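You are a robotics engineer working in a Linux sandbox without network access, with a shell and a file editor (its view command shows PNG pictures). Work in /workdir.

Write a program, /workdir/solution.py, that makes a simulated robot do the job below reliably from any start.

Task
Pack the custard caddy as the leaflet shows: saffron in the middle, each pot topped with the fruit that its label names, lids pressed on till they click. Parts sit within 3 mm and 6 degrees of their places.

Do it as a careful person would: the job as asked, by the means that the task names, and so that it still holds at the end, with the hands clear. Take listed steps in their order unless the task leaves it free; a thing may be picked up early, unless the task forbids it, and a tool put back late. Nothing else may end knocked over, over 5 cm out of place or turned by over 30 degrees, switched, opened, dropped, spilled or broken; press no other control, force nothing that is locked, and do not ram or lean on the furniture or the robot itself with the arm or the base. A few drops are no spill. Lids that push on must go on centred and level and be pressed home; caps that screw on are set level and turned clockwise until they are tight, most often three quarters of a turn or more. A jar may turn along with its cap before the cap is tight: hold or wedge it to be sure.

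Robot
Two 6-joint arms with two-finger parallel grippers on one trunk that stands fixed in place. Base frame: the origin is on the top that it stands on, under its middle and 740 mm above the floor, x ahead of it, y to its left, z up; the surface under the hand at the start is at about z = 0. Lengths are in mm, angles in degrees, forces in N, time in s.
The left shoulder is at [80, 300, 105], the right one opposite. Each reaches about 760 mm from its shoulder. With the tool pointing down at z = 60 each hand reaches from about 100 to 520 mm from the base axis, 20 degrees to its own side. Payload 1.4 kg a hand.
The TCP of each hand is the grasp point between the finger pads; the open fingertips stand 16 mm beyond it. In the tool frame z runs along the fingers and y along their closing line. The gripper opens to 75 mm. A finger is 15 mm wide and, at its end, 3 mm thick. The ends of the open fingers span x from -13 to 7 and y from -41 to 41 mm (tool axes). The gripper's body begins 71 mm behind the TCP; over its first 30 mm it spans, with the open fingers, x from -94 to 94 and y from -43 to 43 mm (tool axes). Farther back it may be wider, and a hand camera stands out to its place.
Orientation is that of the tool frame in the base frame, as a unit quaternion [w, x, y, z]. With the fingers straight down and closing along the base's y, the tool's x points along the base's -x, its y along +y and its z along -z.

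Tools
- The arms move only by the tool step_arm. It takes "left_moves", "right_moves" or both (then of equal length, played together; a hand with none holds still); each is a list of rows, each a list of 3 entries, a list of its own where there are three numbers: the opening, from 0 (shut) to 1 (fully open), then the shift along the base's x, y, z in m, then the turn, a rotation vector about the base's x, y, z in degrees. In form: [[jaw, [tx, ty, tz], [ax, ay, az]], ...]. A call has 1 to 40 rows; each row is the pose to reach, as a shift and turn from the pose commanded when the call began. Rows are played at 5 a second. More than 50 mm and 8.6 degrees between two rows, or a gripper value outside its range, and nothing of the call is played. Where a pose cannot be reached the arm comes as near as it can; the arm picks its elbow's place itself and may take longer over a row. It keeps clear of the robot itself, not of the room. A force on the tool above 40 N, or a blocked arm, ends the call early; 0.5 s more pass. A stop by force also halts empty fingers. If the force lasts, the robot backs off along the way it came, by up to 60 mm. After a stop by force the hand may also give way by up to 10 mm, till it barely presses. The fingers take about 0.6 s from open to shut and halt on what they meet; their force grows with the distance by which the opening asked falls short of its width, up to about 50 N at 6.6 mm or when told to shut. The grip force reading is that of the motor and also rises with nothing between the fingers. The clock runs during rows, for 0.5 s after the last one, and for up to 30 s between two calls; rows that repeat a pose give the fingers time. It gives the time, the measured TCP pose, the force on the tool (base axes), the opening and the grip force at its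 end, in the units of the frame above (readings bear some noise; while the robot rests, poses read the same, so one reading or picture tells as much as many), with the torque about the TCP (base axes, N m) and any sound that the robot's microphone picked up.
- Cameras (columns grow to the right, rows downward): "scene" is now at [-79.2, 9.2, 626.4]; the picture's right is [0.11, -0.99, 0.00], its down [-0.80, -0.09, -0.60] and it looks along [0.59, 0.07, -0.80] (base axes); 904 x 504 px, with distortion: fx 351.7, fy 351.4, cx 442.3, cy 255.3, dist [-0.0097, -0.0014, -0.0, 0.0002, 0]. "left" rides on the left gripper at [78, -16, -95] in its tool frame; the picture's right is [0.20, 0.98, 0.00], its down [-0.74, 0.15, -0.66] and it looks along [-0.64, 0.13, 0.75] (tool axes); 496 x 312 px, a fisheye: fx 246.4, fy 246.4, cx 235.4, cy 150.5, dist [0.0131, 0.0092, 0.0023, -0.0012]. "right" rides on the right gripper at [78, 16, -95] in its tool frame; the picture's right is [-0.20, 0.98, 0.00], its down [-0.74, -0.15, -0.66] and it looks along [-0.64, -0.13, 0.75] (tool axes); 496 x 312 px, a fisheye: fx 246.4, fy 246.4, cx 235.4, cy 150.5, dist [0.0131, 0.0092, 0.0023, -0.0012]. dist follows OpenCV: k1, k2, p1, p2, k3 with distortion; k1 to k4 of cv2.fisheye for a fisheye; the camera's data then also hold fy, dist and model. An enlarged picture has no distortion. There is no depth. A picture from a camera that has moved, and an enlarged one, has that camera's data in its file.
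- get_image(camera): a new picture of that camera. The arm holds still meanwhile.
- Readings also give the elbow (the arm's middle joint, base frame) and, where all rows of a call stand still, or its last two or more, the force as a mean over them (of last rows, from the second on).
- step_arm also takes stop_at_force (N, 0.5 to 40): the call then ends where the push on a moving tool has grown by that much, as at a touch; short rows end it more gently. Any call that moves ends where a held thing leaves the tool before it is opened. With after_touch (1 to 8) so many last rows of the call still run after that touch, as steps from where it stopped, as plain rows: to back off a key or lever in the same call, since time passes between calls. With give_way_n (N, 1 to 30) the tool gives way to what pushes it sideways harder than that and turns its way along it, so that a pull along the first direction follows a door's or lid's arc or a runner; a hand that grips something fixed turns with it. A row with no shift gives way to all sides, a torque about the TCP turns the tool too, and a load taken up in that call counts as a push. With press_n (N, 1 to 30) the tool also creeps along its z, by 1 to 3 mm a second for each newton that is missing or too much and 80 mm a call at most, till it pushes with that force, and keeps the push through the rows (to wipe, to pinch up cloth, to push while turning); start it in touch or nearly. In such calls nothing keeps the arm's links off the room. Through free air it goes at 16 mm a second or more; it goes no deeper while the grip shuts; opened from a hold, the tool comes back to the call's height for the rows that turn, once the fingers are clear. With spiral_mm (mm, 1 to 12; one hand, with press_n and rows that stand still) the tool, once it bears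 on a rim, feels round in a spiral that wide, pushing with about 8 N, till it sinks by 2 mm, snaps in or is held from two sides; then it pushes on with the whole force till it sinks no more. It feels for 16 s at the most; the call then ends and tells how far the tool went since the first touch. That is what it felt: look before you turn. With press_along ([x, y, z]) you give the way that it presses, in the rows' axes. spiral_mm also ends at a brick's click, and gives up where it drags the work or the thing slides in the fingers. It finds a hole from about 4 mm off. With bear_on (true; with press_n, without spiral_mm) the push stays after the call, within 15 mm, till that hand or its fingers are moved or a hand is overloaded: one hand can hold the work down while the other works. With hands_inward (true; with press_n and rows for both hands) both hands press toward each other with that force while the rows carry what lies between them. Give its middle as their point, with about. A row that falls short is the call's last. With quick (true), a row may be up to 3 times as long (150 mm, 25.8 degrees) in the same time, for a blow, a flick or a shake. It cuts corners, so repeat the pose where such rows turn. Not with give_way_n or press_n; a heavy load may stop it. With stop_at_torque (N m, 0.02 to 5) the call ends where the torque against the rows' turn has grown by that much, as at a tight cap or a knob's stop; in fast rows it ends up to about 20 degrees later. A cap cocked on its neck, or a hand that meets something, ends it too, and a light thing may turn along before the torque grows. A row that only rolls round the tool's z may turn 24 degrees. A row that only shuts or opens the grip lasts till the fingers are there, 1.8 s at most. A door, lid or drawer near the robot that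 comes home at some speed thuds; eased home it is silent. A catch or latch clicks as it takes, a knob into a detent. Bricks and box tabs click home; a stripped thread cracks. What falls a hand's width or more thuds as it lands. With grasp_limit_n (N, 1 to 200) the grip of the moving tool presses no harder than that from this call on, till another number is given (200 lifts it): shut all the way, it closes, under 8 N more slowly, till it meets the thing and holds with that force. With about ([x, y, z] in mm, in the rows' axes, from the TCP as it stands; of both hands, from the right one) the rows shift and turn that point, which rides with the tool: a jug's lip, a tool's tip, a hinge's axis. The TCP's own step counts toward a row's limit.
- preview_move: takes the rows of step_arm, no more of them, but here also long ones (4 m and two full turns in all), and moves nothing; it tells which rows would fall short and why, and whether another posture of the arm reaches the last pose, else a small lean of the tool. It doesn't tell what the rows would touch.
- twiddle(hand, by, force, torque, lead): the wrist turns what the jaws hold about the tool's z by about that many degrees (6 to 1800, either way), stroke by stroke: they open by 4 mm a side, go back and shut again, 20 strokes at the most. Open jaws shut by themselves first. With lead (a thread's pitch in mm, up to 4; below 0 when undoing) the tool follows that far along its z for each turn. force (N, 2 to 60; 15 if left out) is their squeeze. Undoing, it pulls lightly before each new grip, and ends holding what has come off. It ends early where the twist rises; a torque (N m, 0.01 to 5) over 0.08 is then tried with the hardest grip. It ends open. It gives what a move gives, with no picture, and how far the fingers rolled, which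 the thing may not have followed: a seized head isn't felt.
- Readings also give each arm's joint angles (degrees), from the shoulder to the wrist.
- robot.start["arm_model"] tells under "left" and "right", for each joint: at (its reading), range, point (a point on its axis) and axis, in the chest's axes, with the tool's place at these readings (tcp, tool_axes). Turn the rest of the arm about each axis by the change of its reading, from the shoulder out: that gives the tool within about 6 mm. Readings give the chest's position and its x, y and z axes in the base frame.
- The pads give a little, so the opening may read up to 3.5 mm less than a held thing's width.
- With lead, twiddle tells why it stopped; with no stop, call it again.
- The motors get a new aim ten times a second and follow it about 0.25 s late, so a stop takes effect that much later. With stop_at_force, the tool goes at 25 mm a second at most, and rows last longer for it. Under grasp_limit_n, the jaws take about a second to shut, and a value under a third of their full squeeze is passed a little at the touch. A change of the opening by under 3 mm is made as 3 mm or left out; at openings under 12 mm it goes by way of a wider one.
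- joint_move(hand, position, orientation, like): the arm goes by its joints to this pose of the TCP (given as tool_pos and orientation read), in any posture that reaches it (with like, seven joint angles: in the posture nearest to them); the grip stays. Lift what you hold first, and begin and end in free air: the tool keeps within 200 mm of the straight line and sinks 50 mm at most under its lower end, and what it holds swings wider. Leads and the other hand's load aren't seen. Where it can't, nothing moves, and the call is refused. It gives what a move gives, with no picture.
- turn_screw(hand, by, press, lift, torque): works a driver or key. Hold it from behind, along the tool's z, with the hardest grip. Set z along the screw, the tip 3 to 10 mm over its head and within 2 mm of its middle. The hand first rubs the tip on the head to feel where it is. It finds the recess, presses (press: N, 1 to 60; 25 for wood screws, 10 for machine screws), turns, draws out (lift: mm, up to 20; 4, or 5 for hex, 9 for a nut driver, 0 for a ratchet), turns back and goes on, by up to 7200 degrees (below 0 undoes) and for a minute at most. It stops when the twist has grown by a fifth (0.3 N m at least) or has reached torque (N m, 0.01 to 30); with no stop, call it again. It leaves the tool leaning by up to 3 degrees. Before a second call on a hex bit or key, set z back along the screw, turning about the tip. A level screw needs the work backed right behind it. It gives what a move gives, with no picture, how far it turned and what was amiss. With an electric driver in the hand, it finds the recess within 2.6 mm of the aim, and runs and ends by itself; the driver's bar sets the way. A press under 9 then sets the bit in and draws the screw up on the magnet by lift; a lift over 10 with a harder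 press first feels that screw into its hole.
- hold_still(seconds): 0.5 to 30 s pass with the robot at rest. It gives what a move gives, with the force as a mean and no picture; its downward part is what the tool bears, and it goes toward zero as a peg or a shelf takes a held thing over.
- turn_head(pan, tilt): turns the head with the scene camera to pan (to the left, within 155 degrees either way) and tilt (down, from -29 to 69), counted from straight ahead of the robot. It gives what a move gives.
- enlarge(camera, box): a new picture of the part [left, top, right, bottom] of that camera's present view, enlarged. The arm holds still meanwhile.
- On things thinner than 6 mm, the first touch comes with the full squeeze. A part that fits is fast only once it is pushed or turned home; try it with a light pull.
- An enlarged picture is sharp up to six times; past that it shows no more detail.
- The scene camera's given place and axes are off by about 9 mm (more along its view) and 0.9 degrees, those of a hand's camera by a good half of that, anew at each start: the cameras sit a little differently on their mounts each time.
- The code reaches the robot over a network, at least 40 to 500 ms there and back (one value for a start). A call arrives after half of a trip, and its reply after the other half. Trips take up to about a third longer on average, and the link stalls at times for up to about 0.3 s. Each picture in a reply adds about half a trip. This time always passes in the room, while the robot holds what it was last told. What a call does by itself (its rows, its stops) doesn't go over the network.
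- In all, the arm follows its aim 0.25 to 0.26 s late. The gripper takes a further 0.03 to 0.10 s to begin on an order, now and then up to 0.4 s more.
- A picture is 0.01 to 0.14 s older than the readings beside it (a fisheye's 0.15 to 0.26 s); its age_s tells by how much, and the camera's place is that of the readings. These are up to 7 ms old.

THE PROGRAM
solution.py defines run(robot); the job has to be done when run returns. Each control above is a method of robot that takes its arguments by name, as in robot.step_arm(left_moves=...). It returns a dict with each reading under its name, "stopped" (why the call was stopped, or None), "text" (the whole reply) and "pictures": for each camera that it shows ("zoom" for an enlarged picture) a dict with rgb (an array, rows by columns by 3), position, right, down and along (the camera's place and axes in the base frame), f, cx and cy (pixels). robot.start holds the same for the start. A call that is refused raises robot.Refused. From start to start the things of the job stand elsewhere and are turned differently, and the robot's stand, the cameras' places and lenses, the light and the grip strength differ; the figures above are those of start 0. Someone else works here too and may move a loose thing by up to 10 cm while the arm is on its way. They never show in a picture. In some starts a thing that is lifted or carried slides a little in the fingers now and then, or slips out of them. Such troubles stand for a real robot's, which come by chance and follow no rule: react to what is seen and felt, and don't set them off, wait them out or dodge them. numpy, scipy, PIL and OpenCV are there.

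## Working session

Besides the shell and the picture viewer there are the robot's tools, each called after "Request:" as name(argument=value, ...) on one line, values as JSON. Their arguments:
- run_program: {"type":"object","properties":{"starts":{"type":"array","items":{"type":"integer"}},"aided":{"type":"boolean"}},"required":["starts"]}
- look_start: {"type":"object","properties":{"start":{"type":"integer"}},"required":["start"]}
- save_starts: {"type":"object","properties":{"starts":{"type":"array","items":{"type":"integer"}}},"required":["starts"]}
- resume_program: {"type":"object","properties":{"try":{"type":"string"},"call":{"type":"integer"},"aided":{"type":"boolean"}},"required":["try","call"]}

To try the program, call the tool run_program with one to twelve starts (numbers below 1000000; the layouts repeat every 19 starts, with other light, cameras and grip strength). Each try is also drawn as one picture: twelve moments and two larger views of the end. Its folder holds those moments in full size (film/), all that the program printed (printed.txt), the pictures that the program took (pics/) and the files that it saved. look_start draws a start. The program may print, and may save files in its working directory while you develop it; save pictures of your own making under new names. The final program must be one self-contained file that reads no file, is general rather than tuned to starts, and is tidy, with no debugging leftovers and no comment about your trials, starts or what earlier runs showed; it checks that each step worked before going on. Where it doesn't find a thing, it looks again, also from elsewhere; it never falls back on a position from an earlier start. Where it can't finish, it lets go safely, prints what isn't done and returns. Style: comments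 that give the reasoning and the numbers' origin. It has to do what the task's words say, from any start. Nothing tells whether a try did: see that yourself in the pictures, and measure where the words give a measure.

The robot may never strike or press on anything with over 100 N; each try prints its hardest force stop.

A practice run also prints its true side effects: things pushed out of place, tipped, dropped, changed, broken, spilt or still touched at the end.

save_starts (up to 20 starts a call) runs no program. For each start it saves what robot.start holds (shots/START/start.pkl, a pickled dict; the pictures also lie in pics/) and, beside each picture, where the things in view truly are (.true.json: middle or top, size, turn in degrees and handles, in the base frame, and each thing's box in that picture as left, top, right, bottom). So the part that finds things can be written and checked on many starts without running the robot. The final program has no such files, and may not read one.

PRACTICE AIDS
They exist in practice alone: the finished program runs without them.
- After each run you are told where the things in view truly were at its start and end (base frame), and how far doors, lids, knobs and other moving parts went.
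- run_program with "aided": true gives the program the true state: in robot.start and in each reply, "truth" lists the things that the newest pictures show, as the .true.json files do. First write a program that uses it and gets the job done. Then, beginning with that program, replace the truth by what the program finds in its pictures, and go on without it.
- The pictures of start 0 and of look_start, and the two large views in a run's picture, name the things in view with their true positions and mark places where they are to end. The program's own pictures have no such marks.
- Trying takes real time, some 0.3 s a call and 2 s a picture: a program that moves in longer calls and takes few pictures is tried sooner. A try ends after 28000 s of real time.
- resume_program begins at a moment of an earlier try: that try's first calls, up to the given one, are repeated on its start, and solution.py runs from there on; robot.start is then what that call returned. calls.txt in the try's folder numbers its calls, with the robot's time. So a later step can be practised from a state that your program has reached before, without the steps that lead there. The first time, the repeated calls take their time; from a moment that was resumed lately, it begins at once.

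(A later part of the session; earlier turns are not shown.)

Request:
run_program(starts=[380,381,382,383,384,385,386,387,392,394], aided=true)

```text
start 380: the program ran to its end; ended at 1714 s after 868 calls; force stops 0; side effects: none; picture: runs/076_start380/film.png
truly, at the start (base frame, mm): custard caddy middle [363.0, 12.0, 15.0], turned -98.0 degrees; saffron tin middle [507.0, 365.0, 24.0], turned 95.0 degrees; custard pot middle [252.0, 399.0, 37.0], turned -126.0 degrees; custard pot middle [318.0, 271.0, 37.0], turned 90.0 degrees; custard pot middle [428.0, 454.0, 27.0], turned 8.0 degrees; custard pot middle [418.0, 271.0, 37.0], turned 90.0 degrees; ripe strawberry middle [203.0, -130.0, 14.0], turned 112.0 degrees; seedless grape middle [500.0, -259.0, 11.0], turned -29.0 degrees; apple piece middle [344.0, -179.0, 21.0], turned 54.0 degrees; banana slice middle [239.0, 218.0, 14.0], turned 165.0 degrees; dome lid middle [345.0, -267.0, 32.0], turned -3.0 degrees; dome lid middle [298.0, -455.0, 22.0], turned 41.0 degrees; dome lid middle [418.0, -261.0, 32.0], turned 89.0 degrees; dome lid middle [420.0, -441.0, 22.0], turned 89.0 degrees; pot board middle [368.0, 275.0, 5.0], turned -90.0 degrees; lid board middle [368.0, -264.0, 5.0], turned -91.0 degrees
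truly, at the end (base frame, mm): custard caddy middle [363.0, 12.0, 15.0], turned -98.0 degrees; saffron tin middle [366.0, 11.0, 31.0], turned 54.0 degrees; custard pot middle [309.0, -30.0, 38.0], turned 2.0 degrees; custard pot middle [421.0, 54.0, 38.0], turned -153.0 degrees; custard pot middle [323.0, 69.0, 38.0], turned 146.0 degrees; custard pot middle [407.0, -45.0, 38.0], turned 90.0 degrees; ripe strawberry middle [323.0, 69.0, 69.0], turned -100.0 degrees; seedless grape middle [308.0, -30.0, 66.0], turned -14.0 degrees; apple piece middle [422.0, 55.0, 66.0], turned -98.0 degrees; banana slice middle [408.0, -46.0, 63.0], turned 39.0 degrees; dome lid middle [323.0, 69.0, 79.0], turned 5.0 degrees; dome lid middle [407.0, -45.0, 80.0], turned 34.0 degrees; dome lid middle [421.0, 55.0, 80.0], turned 146.0 degrees; dome lid middle [309.0, -30.0, 79.0], turned 107.0 degrees; pot board middle [368.0, 275.0, 5.0], turned -90.0 degrees; lid board middle [368.0, -264.0, 5.0], turned -91.0 degrees
Starting afresh: something is in the fingers' way at the banana.
Starting afresh: something is in the fingers' way at the banana.
The caddy is packed.
calls 868 real 1520 cpu 265

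start 381: the program ran to its end; ended at 1349 s after 853 calls; force stops 0; side effects: none; picture: runs/076_start381/film.png
truly, at the start (base frame, mm): custard caddy middle [317.0, -100.0, 15.0], turned -90.0 degrees; saffron tin middle [234.0, 286.0, 30.0], turned -171.0 degrees; custard pot middle [177.0, 111.0, 32.0], turned 10.0 degrees; custard pot middle [289.0, 169.0, 37.0], turned 169.0 degrees; custard pot middle [160.0, 211.0, 27.0], turned 101.0 degrees; custard pot middle [368.0, 171.0, 37.0], turned 90.0 degrees; ripe strawberry middle [147.0, -181.0, 14.0], turned 153.0 degrees; seedless grape middle [161.0, -249.0, 11.0], turned 36.0 degrees; apple piece middle [238.0, -302.0, 21.0], turned -143.0 degrees; banana slice middle [235.0, 34.0, 13.0], turned 9.0 degrees; dome lid middle [262.0, -424.0, 32.0], turned 98.0 degrees; dome lid middle [297.0, -576.0, 27.0], turned 19.0 degrees; dome lid middle [373.0, -417.0, 32.0], turned 87.0 degrees; dome lid middle [390.0, -500.0, 32.0], turned -113.0 degrees; pot board middle [318.0, 175.0, 5.0], turned -90.0 degrees; lid board middle [323.0, -419.0, 5.0], turned -93.0 degrees
truly, at the end (base frame, mm): custard caddy middle [318.0, -100.0, 15.0], turned -90.0 degrees; saffron tin middle [319.0, -100.0, 31.0], turned 99.0 degrees; custard pot middle [369.0, -149.0, 38.0], turned -64.0 degrees; custard pot middle [370.0, -50.0, 38.0], turned 179.0 degrees; custard pot middle [270.0, -50.0, 38.0], turned -55.0 degrees; custard pot middle [269.0, -150.0, 38.0], turned 20.0 degrees; ripe strawberry middle [269.0, -51.0, 69.0], turned -93.0 degrees; seedless grape middle [270.0, -150.0, 66.0], turned 160.0 degrees; apple piece middle [370.0, -50.0, 66.0], turned -90.0 degrees; banana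 slice middle [370.0, -150.0, 63.0], turned 9.0 degrees; dome lid middle [270.0, -50.0, 79.0], turned 127.0 degrees; dome lid middle [370.0, -50.0, 79.0], turned 155.0 degrees; dome lid middle [369.0, -149.0, 79.0], turned -159.0 degrees; dome lid middle [269.0, -150.0, 79.0], turned -122.0 degrees; lid board middle [323.0, -419.0, 5.0], turned -93.0 degrees; pot board middle [318.0, 175.0, 5.0], turned -90.0 degrees
Starting afresh: the pot isn't where it was.
Starting afresh: something is in the fingers' way at the banana.
Starting afresh: something is in the fingers' way at the banana.
Starting afresh: the lid doesn't sit in the fingers as it should.
The caddy is packed.
calls 853 real 1479 cpu 311

start 382: the program ran to its end; ended at 1096 s after 714 calls; force stops 0; side effects: none; picture: runs/076_start382/film.png
truly, at the start (base frame, mm): custard caddy middle [335.0, -17.0, 15.0], turned -89.0 degrees; saffron tin middle [232.0, 136.0, 24.0], turned 38.0 degrees; custard pot middle [339.0, 425.0, 32.0], turned 64.0 degrees; custard pot middle [318.0, 271.0, 37.0], turned 90.0 degrees; custard pot middle [254.0, 436.0, 27.0], turned 91.0 degrees; custard pot middle [400.0, 321.0, 37.0], turned -125.0 degrees; ripe strawberry middle [194.0, -152.0, 14.0], turned -59.0 degrees; seedless grape middle [212.0, -403.0, 11.0], turned -156.0 degrees; apple piece middle [464.0, -339.0, 21.0], turned -144.0 degrees; banana slice middle [229.0, 224.0, 8.0], turned -175.0 degrees; dome lid middle [318.0, -271.0, 32.0], turned 90.0 degrees; dome lid middle [225.0, -254.0, 27.0], turned -10.0 degrees; dome lid middle [395.0, -299.0, 32.0], turned -176.0 degrees; dome lid middle [322.0, -445.0, 22.0], turned 74.0 degrees; pot board middle [368.0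, 275.0, 5.0], turned -90.0 degrees; lid board middle [368.0, -275.0, 5.0], turned -90.0 degrees
truly, at the end (base frame, mm): custard caddy middle [335.0, -17.0, 15.0], turned -89.0 degrees; saffron tin middle [338.0, -17.0, 31.0], turned -39.0 degrees; custard pot middle [287.0, 33.0, 38.0], turned -60.0 degrees; custard pot middle [288.0, -68.0, 38.0], turned 81.0 degrees; custard pot middle [386.0, 34.0, 38.0], turned 87.0 degrees; custard pot middle [388.0, -66.0, 38.0], turned 174.0 degrees; ripe strawberry middle [288.0, 33.0, 69.0], turned -87.0 degrees; seedless grape middle [287.0, -67.0, 66.0], turned 170.0 degrees; apple piece middle [388.0, 34.0, 66.0], turned -90.0 degrees; banana slice middle [388.0, -66.0, 63.0], turned 102.0 degrees; dome lid middle [288.0, -67.0, 80.0], turned 77.0 degrees; dome lid middle [386.0, 34.0, 79.0], turned 149.0 degrees; dome lid middle [287.0, 33.0, 79.0], turned -145.0 degrees; dome lid middle [388.0, -66.0, 79.0], turned -136.0 degrees; lid board middle [368.0, -275.0, 5.0], turned -90.0 degrees; pot board middle [368.0, 275.0, 5.0], turned -90.0 degrees
Starting afresh: something is in the fingers' way at the banana.
The caddy is packed.
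calls 714 real 1197 cpu 184

start 383: the program ran to its end; ended at 1183 s after 770 calls; force stops 0; side effects: none; picture: runs/076_start383/film.png
truly, at the start (base frame, mm): custard caddy middle [363.0, 14.0, 15.0], turned -91.0 degrees; saffron tin middle [390.0, 449.0, 20.0], turned 40.0 degrees; custard pot middle [433.0, 356.0, 37.0], turned -167.0 degrees; custard pot middle [324.0, 273.0, 37.0], turned 91.0 degrees; custard pot middle [222.0, 379.0, 31.0], turned 118.0 degrees; custard pot middle [424.0, 274.0, 37.0], turned 91.0 degrees; ripe strawberry middle [225.0, -103.0, 14.0], turned 10.0 degrees; seedless grape middle [342.0, -161.0, 21.0], turned 149.0 degrees; apple piece middle [254.0, -193.0, 21.0], turned -147.0 degrees; banana slice middle [476.0, 206.0, 18.0], turned 97.0 degrees; dome lid middle [312.0, -320.0, 32.0], turned -16.0 degrees; dome lid middle [314.0, -423.0, 29.0], turned -79.0 degrees; dome lid middle [409.0, -331.0, 32.0], turned 77.0 degrees; dome lid middle [498.0, -275.0, 27.0], turned 10.0 degrees; lid board middle [355.0, -283.0, 5.0], turned -90.0 degrees; pot board middle [374.0, 277.0, 5.0], turned -89.0 degrees
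truly, at the end (base frame, mm): custard caddy middle [363.0, 14.0, 15.0], turned -91.0 degrees; saffron tin middle [366.0, 14.0, 31.0], turned -50.0 degrees; custard pot middle [314.0, -36.0, 38.0], turned 104.0 degrees; custard pot middle [415.0, 63.0, 38.0], turned -6.0 degrees; custard pot middle [316.0, 64.0, 38.0], turned 8.0 degrees; custard pot middle [414.0, -36.0, 38.0], turned 105.0 degrees; ripe strawberry middle [316.0, 64.0, 69.0], turned -93.0 degrees; seedless grape middle [314.0, -36.0, 66.0], turned 15.0 degrees; apple piece middle [416.0, 64.0, 66.0], turned -89.0 degrees; banana slice middle [415.0, -36.0, 63.0], turned 135.0 degrees; dome lid middle [414.0, -36.0, 79.0], turned -42.0 degrees; dome lid middle [316.0, 64.0, 80.0], turned 55.0 degrees; dome lid middle [314.0, -36.0, 80.0], turned 97.0 degrees; dome lid middle [415.0, 63.0, 79.0], turned 60.0 degrees; lid board middle [355.0, -283.0, 5.0], turned -90.0 degrees; pot board middle [374.0, 277.0, 5.0], turned -89.0 degrees
Starting afresh: the pot isn't where it was.
Starting afresh: the fingers missed the banana.
The caddy is packed.
calls 770 real 1331 cpu 227

start 384: the program ran to its end; ended at 1310 s after 705 calls; force stops 0; side effects: none; picture: runs/076_start384/film.png
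truly, at the start (base frame, mm): custard caddy middle [362.0, -56.0, 15.0], turned -93.0 degrees; saffron tin middle [372.0, 399.0, 20.0], turned 7.0 degrees; custard pot middle [252.0, 318.0, 37.0], turned 38.0 degrees; custard pot middle [318.0, 221.0, 37.0], turned 90.0 degrees; custard pot middle [447.0, 324.0, 37.0], turned 102.0 degrees; custard pot middle [409.0, 197.0, 37.0], turned -148.0 degrees; ripe strawberry middle [188.0, -218.0, 14.0], turned 104.0 degrees; seedless grape middle [479.0, -416.0, 21.0], turned 100.0 degrees; apple piece middle [445.0, -478.0, 11.0], turned -21.0 degrees; banana slice middle [468.0, 76.0, 14.0], turned 175.0 degrees; dome lid middle [314.0, -361.0, 32.0], turned 70.0 degrees; dome lid middle [327.0, -477.0, 22.0], turned 154.0 degrees; dome lid middle [423.0, -311.0, 32.0], turned 90.0 degrees; dome lid middle [377.0, -216.0, 32.0], turned 169.0 degrees; lid board middle [373.0, -315.0, 5.0], turned -90.0 degrees; pot board middle [368.0, 225.0, 5.0], turned -90.0 degrees
truly, at the end (base frame, mm): custard caddy middle [362.0, -56.0, 15.0], turned -93.0 degrees; saffron tin middle [364.0, -57.0, 31.0], turned -63.0 degrees; custard pot middle [317.0, -3.0, 38.0], turned -76.0 degrees; custard pot middle [311.0, -104.0, 38.0], turned 76.0 degrees; custard pot middle [416.0, -9.0, 38.0], turned 103.0 degrees; custard pot middle [411.0, -110.0, 38.0], turned -152.0 degrees; ripe strawberry middle [318.0, -4.0, 69.0], turned -95.0 degrees; seedless grape middle [311.0, -104.0, 66.0], turned -163.0 degrees; apple piece middle [418.0, -10.0, 66.0], turned -94.0 degrees; banana slice middle [411.0, -110.0, 63.0], turned 74.0 degrees; dome lid middle [318.0, -3.0, 80.0], turned 90.0 degrees; dome lid middle [311.0, -104.0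, 79.0], turned -109.0 degrees; dome lid middle [411.0, -109.0, 80.0], turned 91.0 degrees; dome lid middle [417.0, -9.0, 80.0], turned 115.0 degrees; lid board middle [373.0, -315.0, 5.0], turned -90.0 degrees; pot board middle [368.0, 225.0, 5.0], turned -90.0 degrees
The caddy is packed.
calls 705 real 1269 cpu 194

start 385: the program ran to its end; ended at 2064 s after 1037 calls; force stops 0; side effects: none; picture: runs/076_start385/film.png
truly, at the start (base frame, mm): custard caddy middle [325.0, -50.0, 15.0], turned 1.0 degrees; saffron tin middle [216.0, 181.0, 20.0], turned -86.0 degrees; custard pot middle [362.0, 351.0, 37.0], turned -8.0 degrees; custard pot middle [318.0, 221.0, 37.0], turned 90.0 degrees; custard pot middle [511.0, 275.0, 32.0], turned 11.0 degrees; custard pot middle [418.0, 221.0, 37.0], turned 90.0 degrees; ripe strawberry middle [283.0, -241.0, 24.0], turned 88.0 degrees; seedless grape middle [463.0, -196.0, 11.0], turned 17.0 degrees; apple piece middle [200.0, -253.0, 11.0], turned 83.0 degrees; banana slice middle [253.0, 296.0, 18.0], turned -17.0 degrees; dome lid middle [322.0, -338.0, 32.0], turned -166.0 degrees; dome lid middle [240.0, -471.0, 27.0], turned -130.0 degrees; dome lid middle [410.0, -331.0, 32.0], turned 88.0 degrees; dome lid middle [453.0, -436.0, 32.0], turned 27.0 degrees; lid board middle [360.0, -334.0, 5.0], turned -92.0 degrees; pot board middle [368.0, 225.0, 5.0], turned -90.0 degrees
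truly, at the end (base frame, mm): custard caddy middle [325.0, -50.0, 15.0], turned 1.0 degrees; saffron tin middle [324.0, -48.0, 31.0], turned -136.0 degrees; custard pot middle [374.0, 3.0, 38.0], turned 0.0 degrees; custard pot middle [275.0, -98.0, 38.0], turned 75.0 degrees; custard pot middle [274.0, 2.0, 38.0], turned -20.0 degrees; custard pot middle [375.0, -97.0, 38.0], turned 80.0 degrees; ripe strawberry middle [276.0, -97.0, 69.0], turned 13.0 degrees; seedless grape middle [375.0, -98.0, 66.0], turned 50.0 degrees; apple piece middle [275.0, 1.0, 66.0], turned 0.0 degrees; banana slice middle [375.0, 2.0, 63.0], turned -133.0 degrees; dome lid middle [374.0, -97.0, 80.0], turned -176.0 degrees; dome lid middle [374.0, 3.0, 79.0], turned 41.0 degrees; dome lid middle [274.0, 2.0, 79.0], turned 118.0 degrees; dome lid middle [275.0, -98.0, 80.0], turned 12.0 degrees; lid board middle [360.0, -334.0, 5.0], turned -92.0 degrees; pot board middle [368.0, 225.0, 5.0], turned -90.0 degrees
Starting afresh: something is in the fingers' way at the banana.
Starting afresh: something is in the fingers' way at the banana.
Starting afresh: something is in the fingers' way at the grape.
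Starting afresh: something is in the fingers' way at the grape.
Starting afresh: something is in the fingers' way at the grape.
Starting afresh: the strawberry slipped in the fingers.
Starting afresh: the strawberry slipped in the fingers.
The caddy is packed.
calls 1037 real 1809 cpu 407

start 386: the program ran to its end; ended at 1294 s after 773 calls; force stops 0; side effects: none; picture: runs/076_start386/film.png
truly, at the start (base frame, mm): custard caddy middle [364.0, 85.0, 15.0], turned -84.0 degrees; saffron tin middle [454.0, -62.0, 30.0], turned -4.0 degrees; custard pot middle [289.0, 553.0, 27.0], turned 175.0 degrees; custard pot middle [318.0, 387.0, 37.0], turned -10.0 degrees; custard pot middle [394.0, 554.0, 27.0], turned 20.0 degrees; custard pot middle [422.0, 413.0, 37.0], turned -113.0 degrees; ripe strawberry middle [199.0, -100.0, 14.0], turned -5.0 degrees; seedless grape middle [373.0, 226.0, 11.0], turned -179.0 degrees; apple piece middle [498.0, -217.0, 18.0], turned 18.0 degrees; banana slice middle [231.0, 454.0, 14.0], turned -94.0 degrees; dome lid middle [337.0, -214.0, 32.0], turned -105.0 degrees; dome lid middle [351.0, -362.0, 22.0], turned 58.0 degrees; dome lid middle [418.0, -171.0, 32.0], turned 90.0 degrees; dome lid middle [491.0, -310.0, 27.0], turned -68.0 degrees; lemon wedge middle [368.0, 283.0, 20.0], turned 175.0 degrees; pot board middle [368.0, 375.0, 5.0], turned -90.0 degrees
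truly, at the end (base frame, mm): custard caddy middle [364.0, 85.0, 15.0], turned -84.0 degrees; saffron tin middle [367.0, 86.0, 31.0], turned -8.0 degrees; custard pot middle [411.0, 140.0, 38.0], turned 176.0 degrees; custard pot middle [421.0, 41.0, 38.0], turned -60.0 degrees; custard pot middle [311.0, 131.0, 38.0], turned -10.0 degrees; custard pot middle [321.0, 31.0, 38.0], turned -143.0 degrees; ripe strawberry middle [313.0, 131.0, 69.0], turned -85.0 degrees; seedless grape middle [323.0, 31.0, 66.0], turned -120.0 degrees; apple piece middle [412.0, 141.0, 66.0], turned -84.0 degrees; banana slice middle [421.0, 41.0, 63.0], turned -36.0 degrees; dome lid middle [421.0, 41.0, 79.0], turned -125.0 degrees; dome lid middle [321.0, 32.0, 80.0], turned 63.0 degrees; dome lid middle [311.0, 131.0, 79.0], turned 91.0 degrees; dome lid middle [411.0, 140.0, 79.0], turned 32.0 degrees; pot board middle [368.0, 375.0, 5.0], turned -90.0 degrees; lemon wedge middle [368.0, 283.0, 20.0], turned 175.0 degrees
The caddy is packed.
calls 773 real 1252 cpu 191

start 387: the program ran to its end; ended at 1251 s after 680 calls; force stops 0; side effects: none; picture: runs/076_start387/film.png
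truly, at the start (base frame, mm): custard caddy middle [317.0, 50.0, 15.0], turned -90.0 degrees; saffron tin middle [211.0, 299.0, 30.0], turned 140.0 degrees; custard pot middle [362.0, 453.0, 37.0], turned -159.0 degrees; custard pot middle [280.0, 331.0, 37.0], turned 90.0 degrees; custard pot middle [471.0, 351.0, 32.0], turned -100.0 degrees; custard pot middle [372.0, 362.0, 37.0], turned 7.0 degrees; ripe strawberry middle [140.0, -117.0, 14.0], turned -11.0 degrees; seedless grape middle [279.0, -403.0, 11.0], turned -22.0 degrees; apple piece middle [367.0, -116.0, 21.0], turned -113.0 degrees; banana slice middle [169.0, 134.0, 8.0], turned -58.0 degrees; dome lid middle [267.0, -269.0, 32.0], turned 90.0 degrees; dome lid middle [362.0, -370.0, 27.0], turned 149.0 degrees; dome lid middle [367.0, -211.0, 32.0], turned 87.0 degrees; dome lid middle [467.0, -281.0, 22.0], turned -19.0 degrees; lemon wedge middle [329.0, 242.0, 20.0], turned 175.0 degrees; pot board middle [330.0, 335.0, 5.0], turned -90.0 degrees
truly, at the end (base frame, mm): custard caddy middle [318.0, 50.0, 15.0], turned -90.0 degrees; saffron tin middle [319.0, 50.0, 31.0], turned 50.0 degrees; custard pot middle [269.0, 0.0, 38.0], turned -30.0 degrees; custard pot middle [370.0, 101.0, 38.0], turned -1.0 degrees; custard pot middle [270.0, 101.0, 38.0], turned -130.0 degrees; custard pot middle [370.0, 1.0, 38.0], turned 6.0 degrees; ripe strawberry middle [270.0, 99.0, 69.0], turned -94.0 degrees; seedless grape middle [269.0, 1.0, 66.0], turned 96.0 degrees; apple piece middle [370.0, 100.0, 66.0], turned -91.0 degrees; banana slice middle [371.0, 1.0, 63.0], turned -74.0 degrees; dome lid middle [370.0, 1.0, 80.0], turned 76.0 degrees; dome lid middle [370.0, 101.0, 79.0], turned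 -72.0 degrees; dome lid middle [270.0, 101.0, 79.0], turned 106.0 degrees; dome lid middle [269.0, 0.0, 79.0], turned 4.0 degrees; pot board middle [330.0, 335.0, 5.0], turned -90.0 degrees; lemon wedge middle [329.0, 242.0, 20.0], turned 175.0 degrees
The caddy is packed.
calls 680 real 1167 cpu 140

start 392: the program ran to its end; ended at 1463 s after 817 calls; force stops 0; side effects: none; picture: runs/076_start392/film.png
truly, at the start (base frame, mm): custard caddy middle [337.0, 98.0, 15.0], turned -103.0 degrees; saffron tin middle [473.0, 261.0, 30.0], turned -128.0 degrees; custard pot middle [307.0, 522.0, 33.0], turned -45.0 degrees; custard pot middle [318.0, 371.0, 37.0], turned 90.0 degrees; custard pot middle [226.0, 388.0, 32.0], turned -6.0 degrees; custard pot middle [420.0, 390.0, 37.0], turned -13.0 degrees; ripe strawberry middle [210.0, -131.0, 14.0], turned 102.0 degrees; seedless grape middle [367.0, -87.0, 21.0], turned 163.0 degrees; apple piece middle [416.0, -273.0, 21.0], turned 21.0 degrees; banana slice middle [214.0, 320.0, 8.0], turned 124.0 degrees; dome lid middle [340.0, -189.0, 32.0], turned -61.0 degrees; dome lid middle [342.0, -320.0, 29.0], turned 130.0 degrees; dome lid middle [422.0, -170.0, 32.0], turned 93.0 degrees; dome lid middle [509.0, -248.0, 29.0], turned 157.0 degrees; lemon wedge middle [368.0, 283.0, 20.0], turned 175.0 degrees; pot board middle [368.0, 375.0, 5.0], turned -90.0 degrees
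truly, at the end (base frame, mm): custard caddy middle [337.0, 98.0, 15.0], turned -103.0 degrees; saffron tin middle [340.0, 98.0, 31.0], turned -163.0 degrees; custard pot middle [302.0, 159.0, 38.0], turned -141.0 degrees; custard pot middle [377.0, 37.0, 38.0], turned 71.0 degrees; custard pot middle [400.0, 136.0, 38.0], turned 91.0 degrees; custard pot middle [279.0, 61.0, 38.0], turned -125.0 degrees; ripe strawberry middle [302.0, 158.0, 69.0], turned -102.0 degrees; seedless grape middle [279.0, 60.0, 66.0], turned -151.0 degrees; apple piece middle [398.0, 135.0, 66.0], turned -103.0 degrees; banana slice middle [378.0, 38.0, 63.0], turned -73.0 degrees; dome lid middle [279.0, 61.0, 79.0], turned -43.0 degrees; dome lid middle [302.0, 159.0, 80.0], turned -102.0 degrees; dome lid middle [377.0, 37.0, 79.0], turned 81.0 degrees; dome lid middle [400.0, 136.0, 79.0], turned -147.0 degrees; pot board middle [368.0, 375.0, 5.0], turned -90.0 degrees; lemon wedge middle [368.0, 282.0, 20.0], turned 175.0 degrees
Starting afresh: something is in the fingers' way at the banana.
Starting afresh: the fingers missed the banana.
The caddy is packed.
calls 817 real 1470 cpu 275

start 394: the program ran to its end; ended at 1435 s after 715 calls; force stops 0; side effects: none; picture: runs/076_start394/film.png
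truly, at the start (base frame, mm): custard caddy middle [346.0, 10.0, 15.0], turned -72.0 degrees; saffron tin middle [370.0, 455.0, 20.0], turned 173.0 degrees; custard pot middle [274.0, 222.0, 37.0], turned 91.0 degrees; custard pot middle [318.0, 303.0, 37.0], turned 90.0 degrees; custard pot middle [526.0, 277.0, 27.0], turned -12.0 degrees; custard pot middle [418.0, 303.0, 37.0], turned 90.0 degrees; ripe strawberry middle [202.0, -156.0, 14.0], turned -143.0 degrees; seedless grape middle [401.0, -371.0, 21.0], turned -175.0 degrees; apple piece middle [512.0, -365.0, 11.0], turned -176.0 degrees; banana slice middle [460.0, 158.0, 14.0], turned 176.0 degrees; dome lid middle [325.0, -278.0, 32.0], turned -76.0 degrees; dome lid middle [521.0, -270.0, 22.0], turned -143.0 degrees; dome lid middle [412.0, -279.0, 32.0], turned 84.0 degrees; dome lid middle [372.0, -452.0, 22.0], turned 40.0 degrees; pot board middle [368.0, 307.0, 5.0], turned -90.0 degrees; lid board middle [363.0, -271.0, 5.0], turned -91.0 degrees
truly, at the end (base frame, mm): custard caddy middle [346.0, 10.0, 15.0], turned -72.0 degrees; saffron tin middle [348.0, 11.0, 31.0], turned 111.0 degrees; custard pot middle [316.0, -53.0, 38.0], turned 84.0 degrees; custard pot middle [381.0, 74.0, 38.0], turned 108.0 degrees; custard pot middle [285.0, 42.0, 38.0], turned -20.0 degrees; custard pot middle [411.0, -22.0, 38.0], turned 93.0 degrees; ripe strawberry middle [286.0, 42.0, 69.0], turned -71.0 degrees; seedless grape middle [317.0, -52.0, 66.0], turned -97.0 degrees; apple piece middle [381.0, 73.0, 66.0], turned -73.0 degrees; banana slice middle [412.0, -21.0, 63.0], turned 174.0 degrees; dome lid middle [411.0, -22.0, 79.0], turned -92.0 degrees; dome lid middle [316.0, -53.0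, 79.0], turned -152.0 degrees; dome lid middle [285.0, 42.0, 79.0], turned 102.0 degrees; dome lid middle [381.0, 74.0, 79.0], turned 138.0 degrees; lid board middle [363.0, -271.0, 5.0], turned -91.0 degrees; pot board middle [368.0, 307.0, 5.0], turned -90.0 degrees
The caddy is packed.
calls 715 real 1283 cpu 182
```

```bash
cd /workdir && wc -l src/*.py && cat build_final.sh
```

```text
    20 src/00_head.py
    99 src/10_geometry.py
   136 src/20_kinematics.py
   326 src/30_edges.py
    79 src/35_solids.py
   297 src/40_shapes.py
   219 src/50_robot.py
   109 src/60_room.py
   285 src/70_survey.py
   231 src/80_plan.py
   761 src/90_job.py
  2562 total
#!/bin/bash
# solution.py = src/*.py without the log lines
cd /workdir; cat src/*.py > dev/sol.py
python3 - <<'PY'
import re
s=open('/workdir/dev/sol.py').read()
s=s.replace('def log(*a):\n    pass\n\n\n','')
s=re.sub(r'(?m)^ *log\(.*\n','',s)
open('/workdir/solution.py','w').write(s)
print(len(s.splitlines()),'lines; longest',max(map(len,s.splitlines())))
PY
python3 -m py_compile solution.py
```

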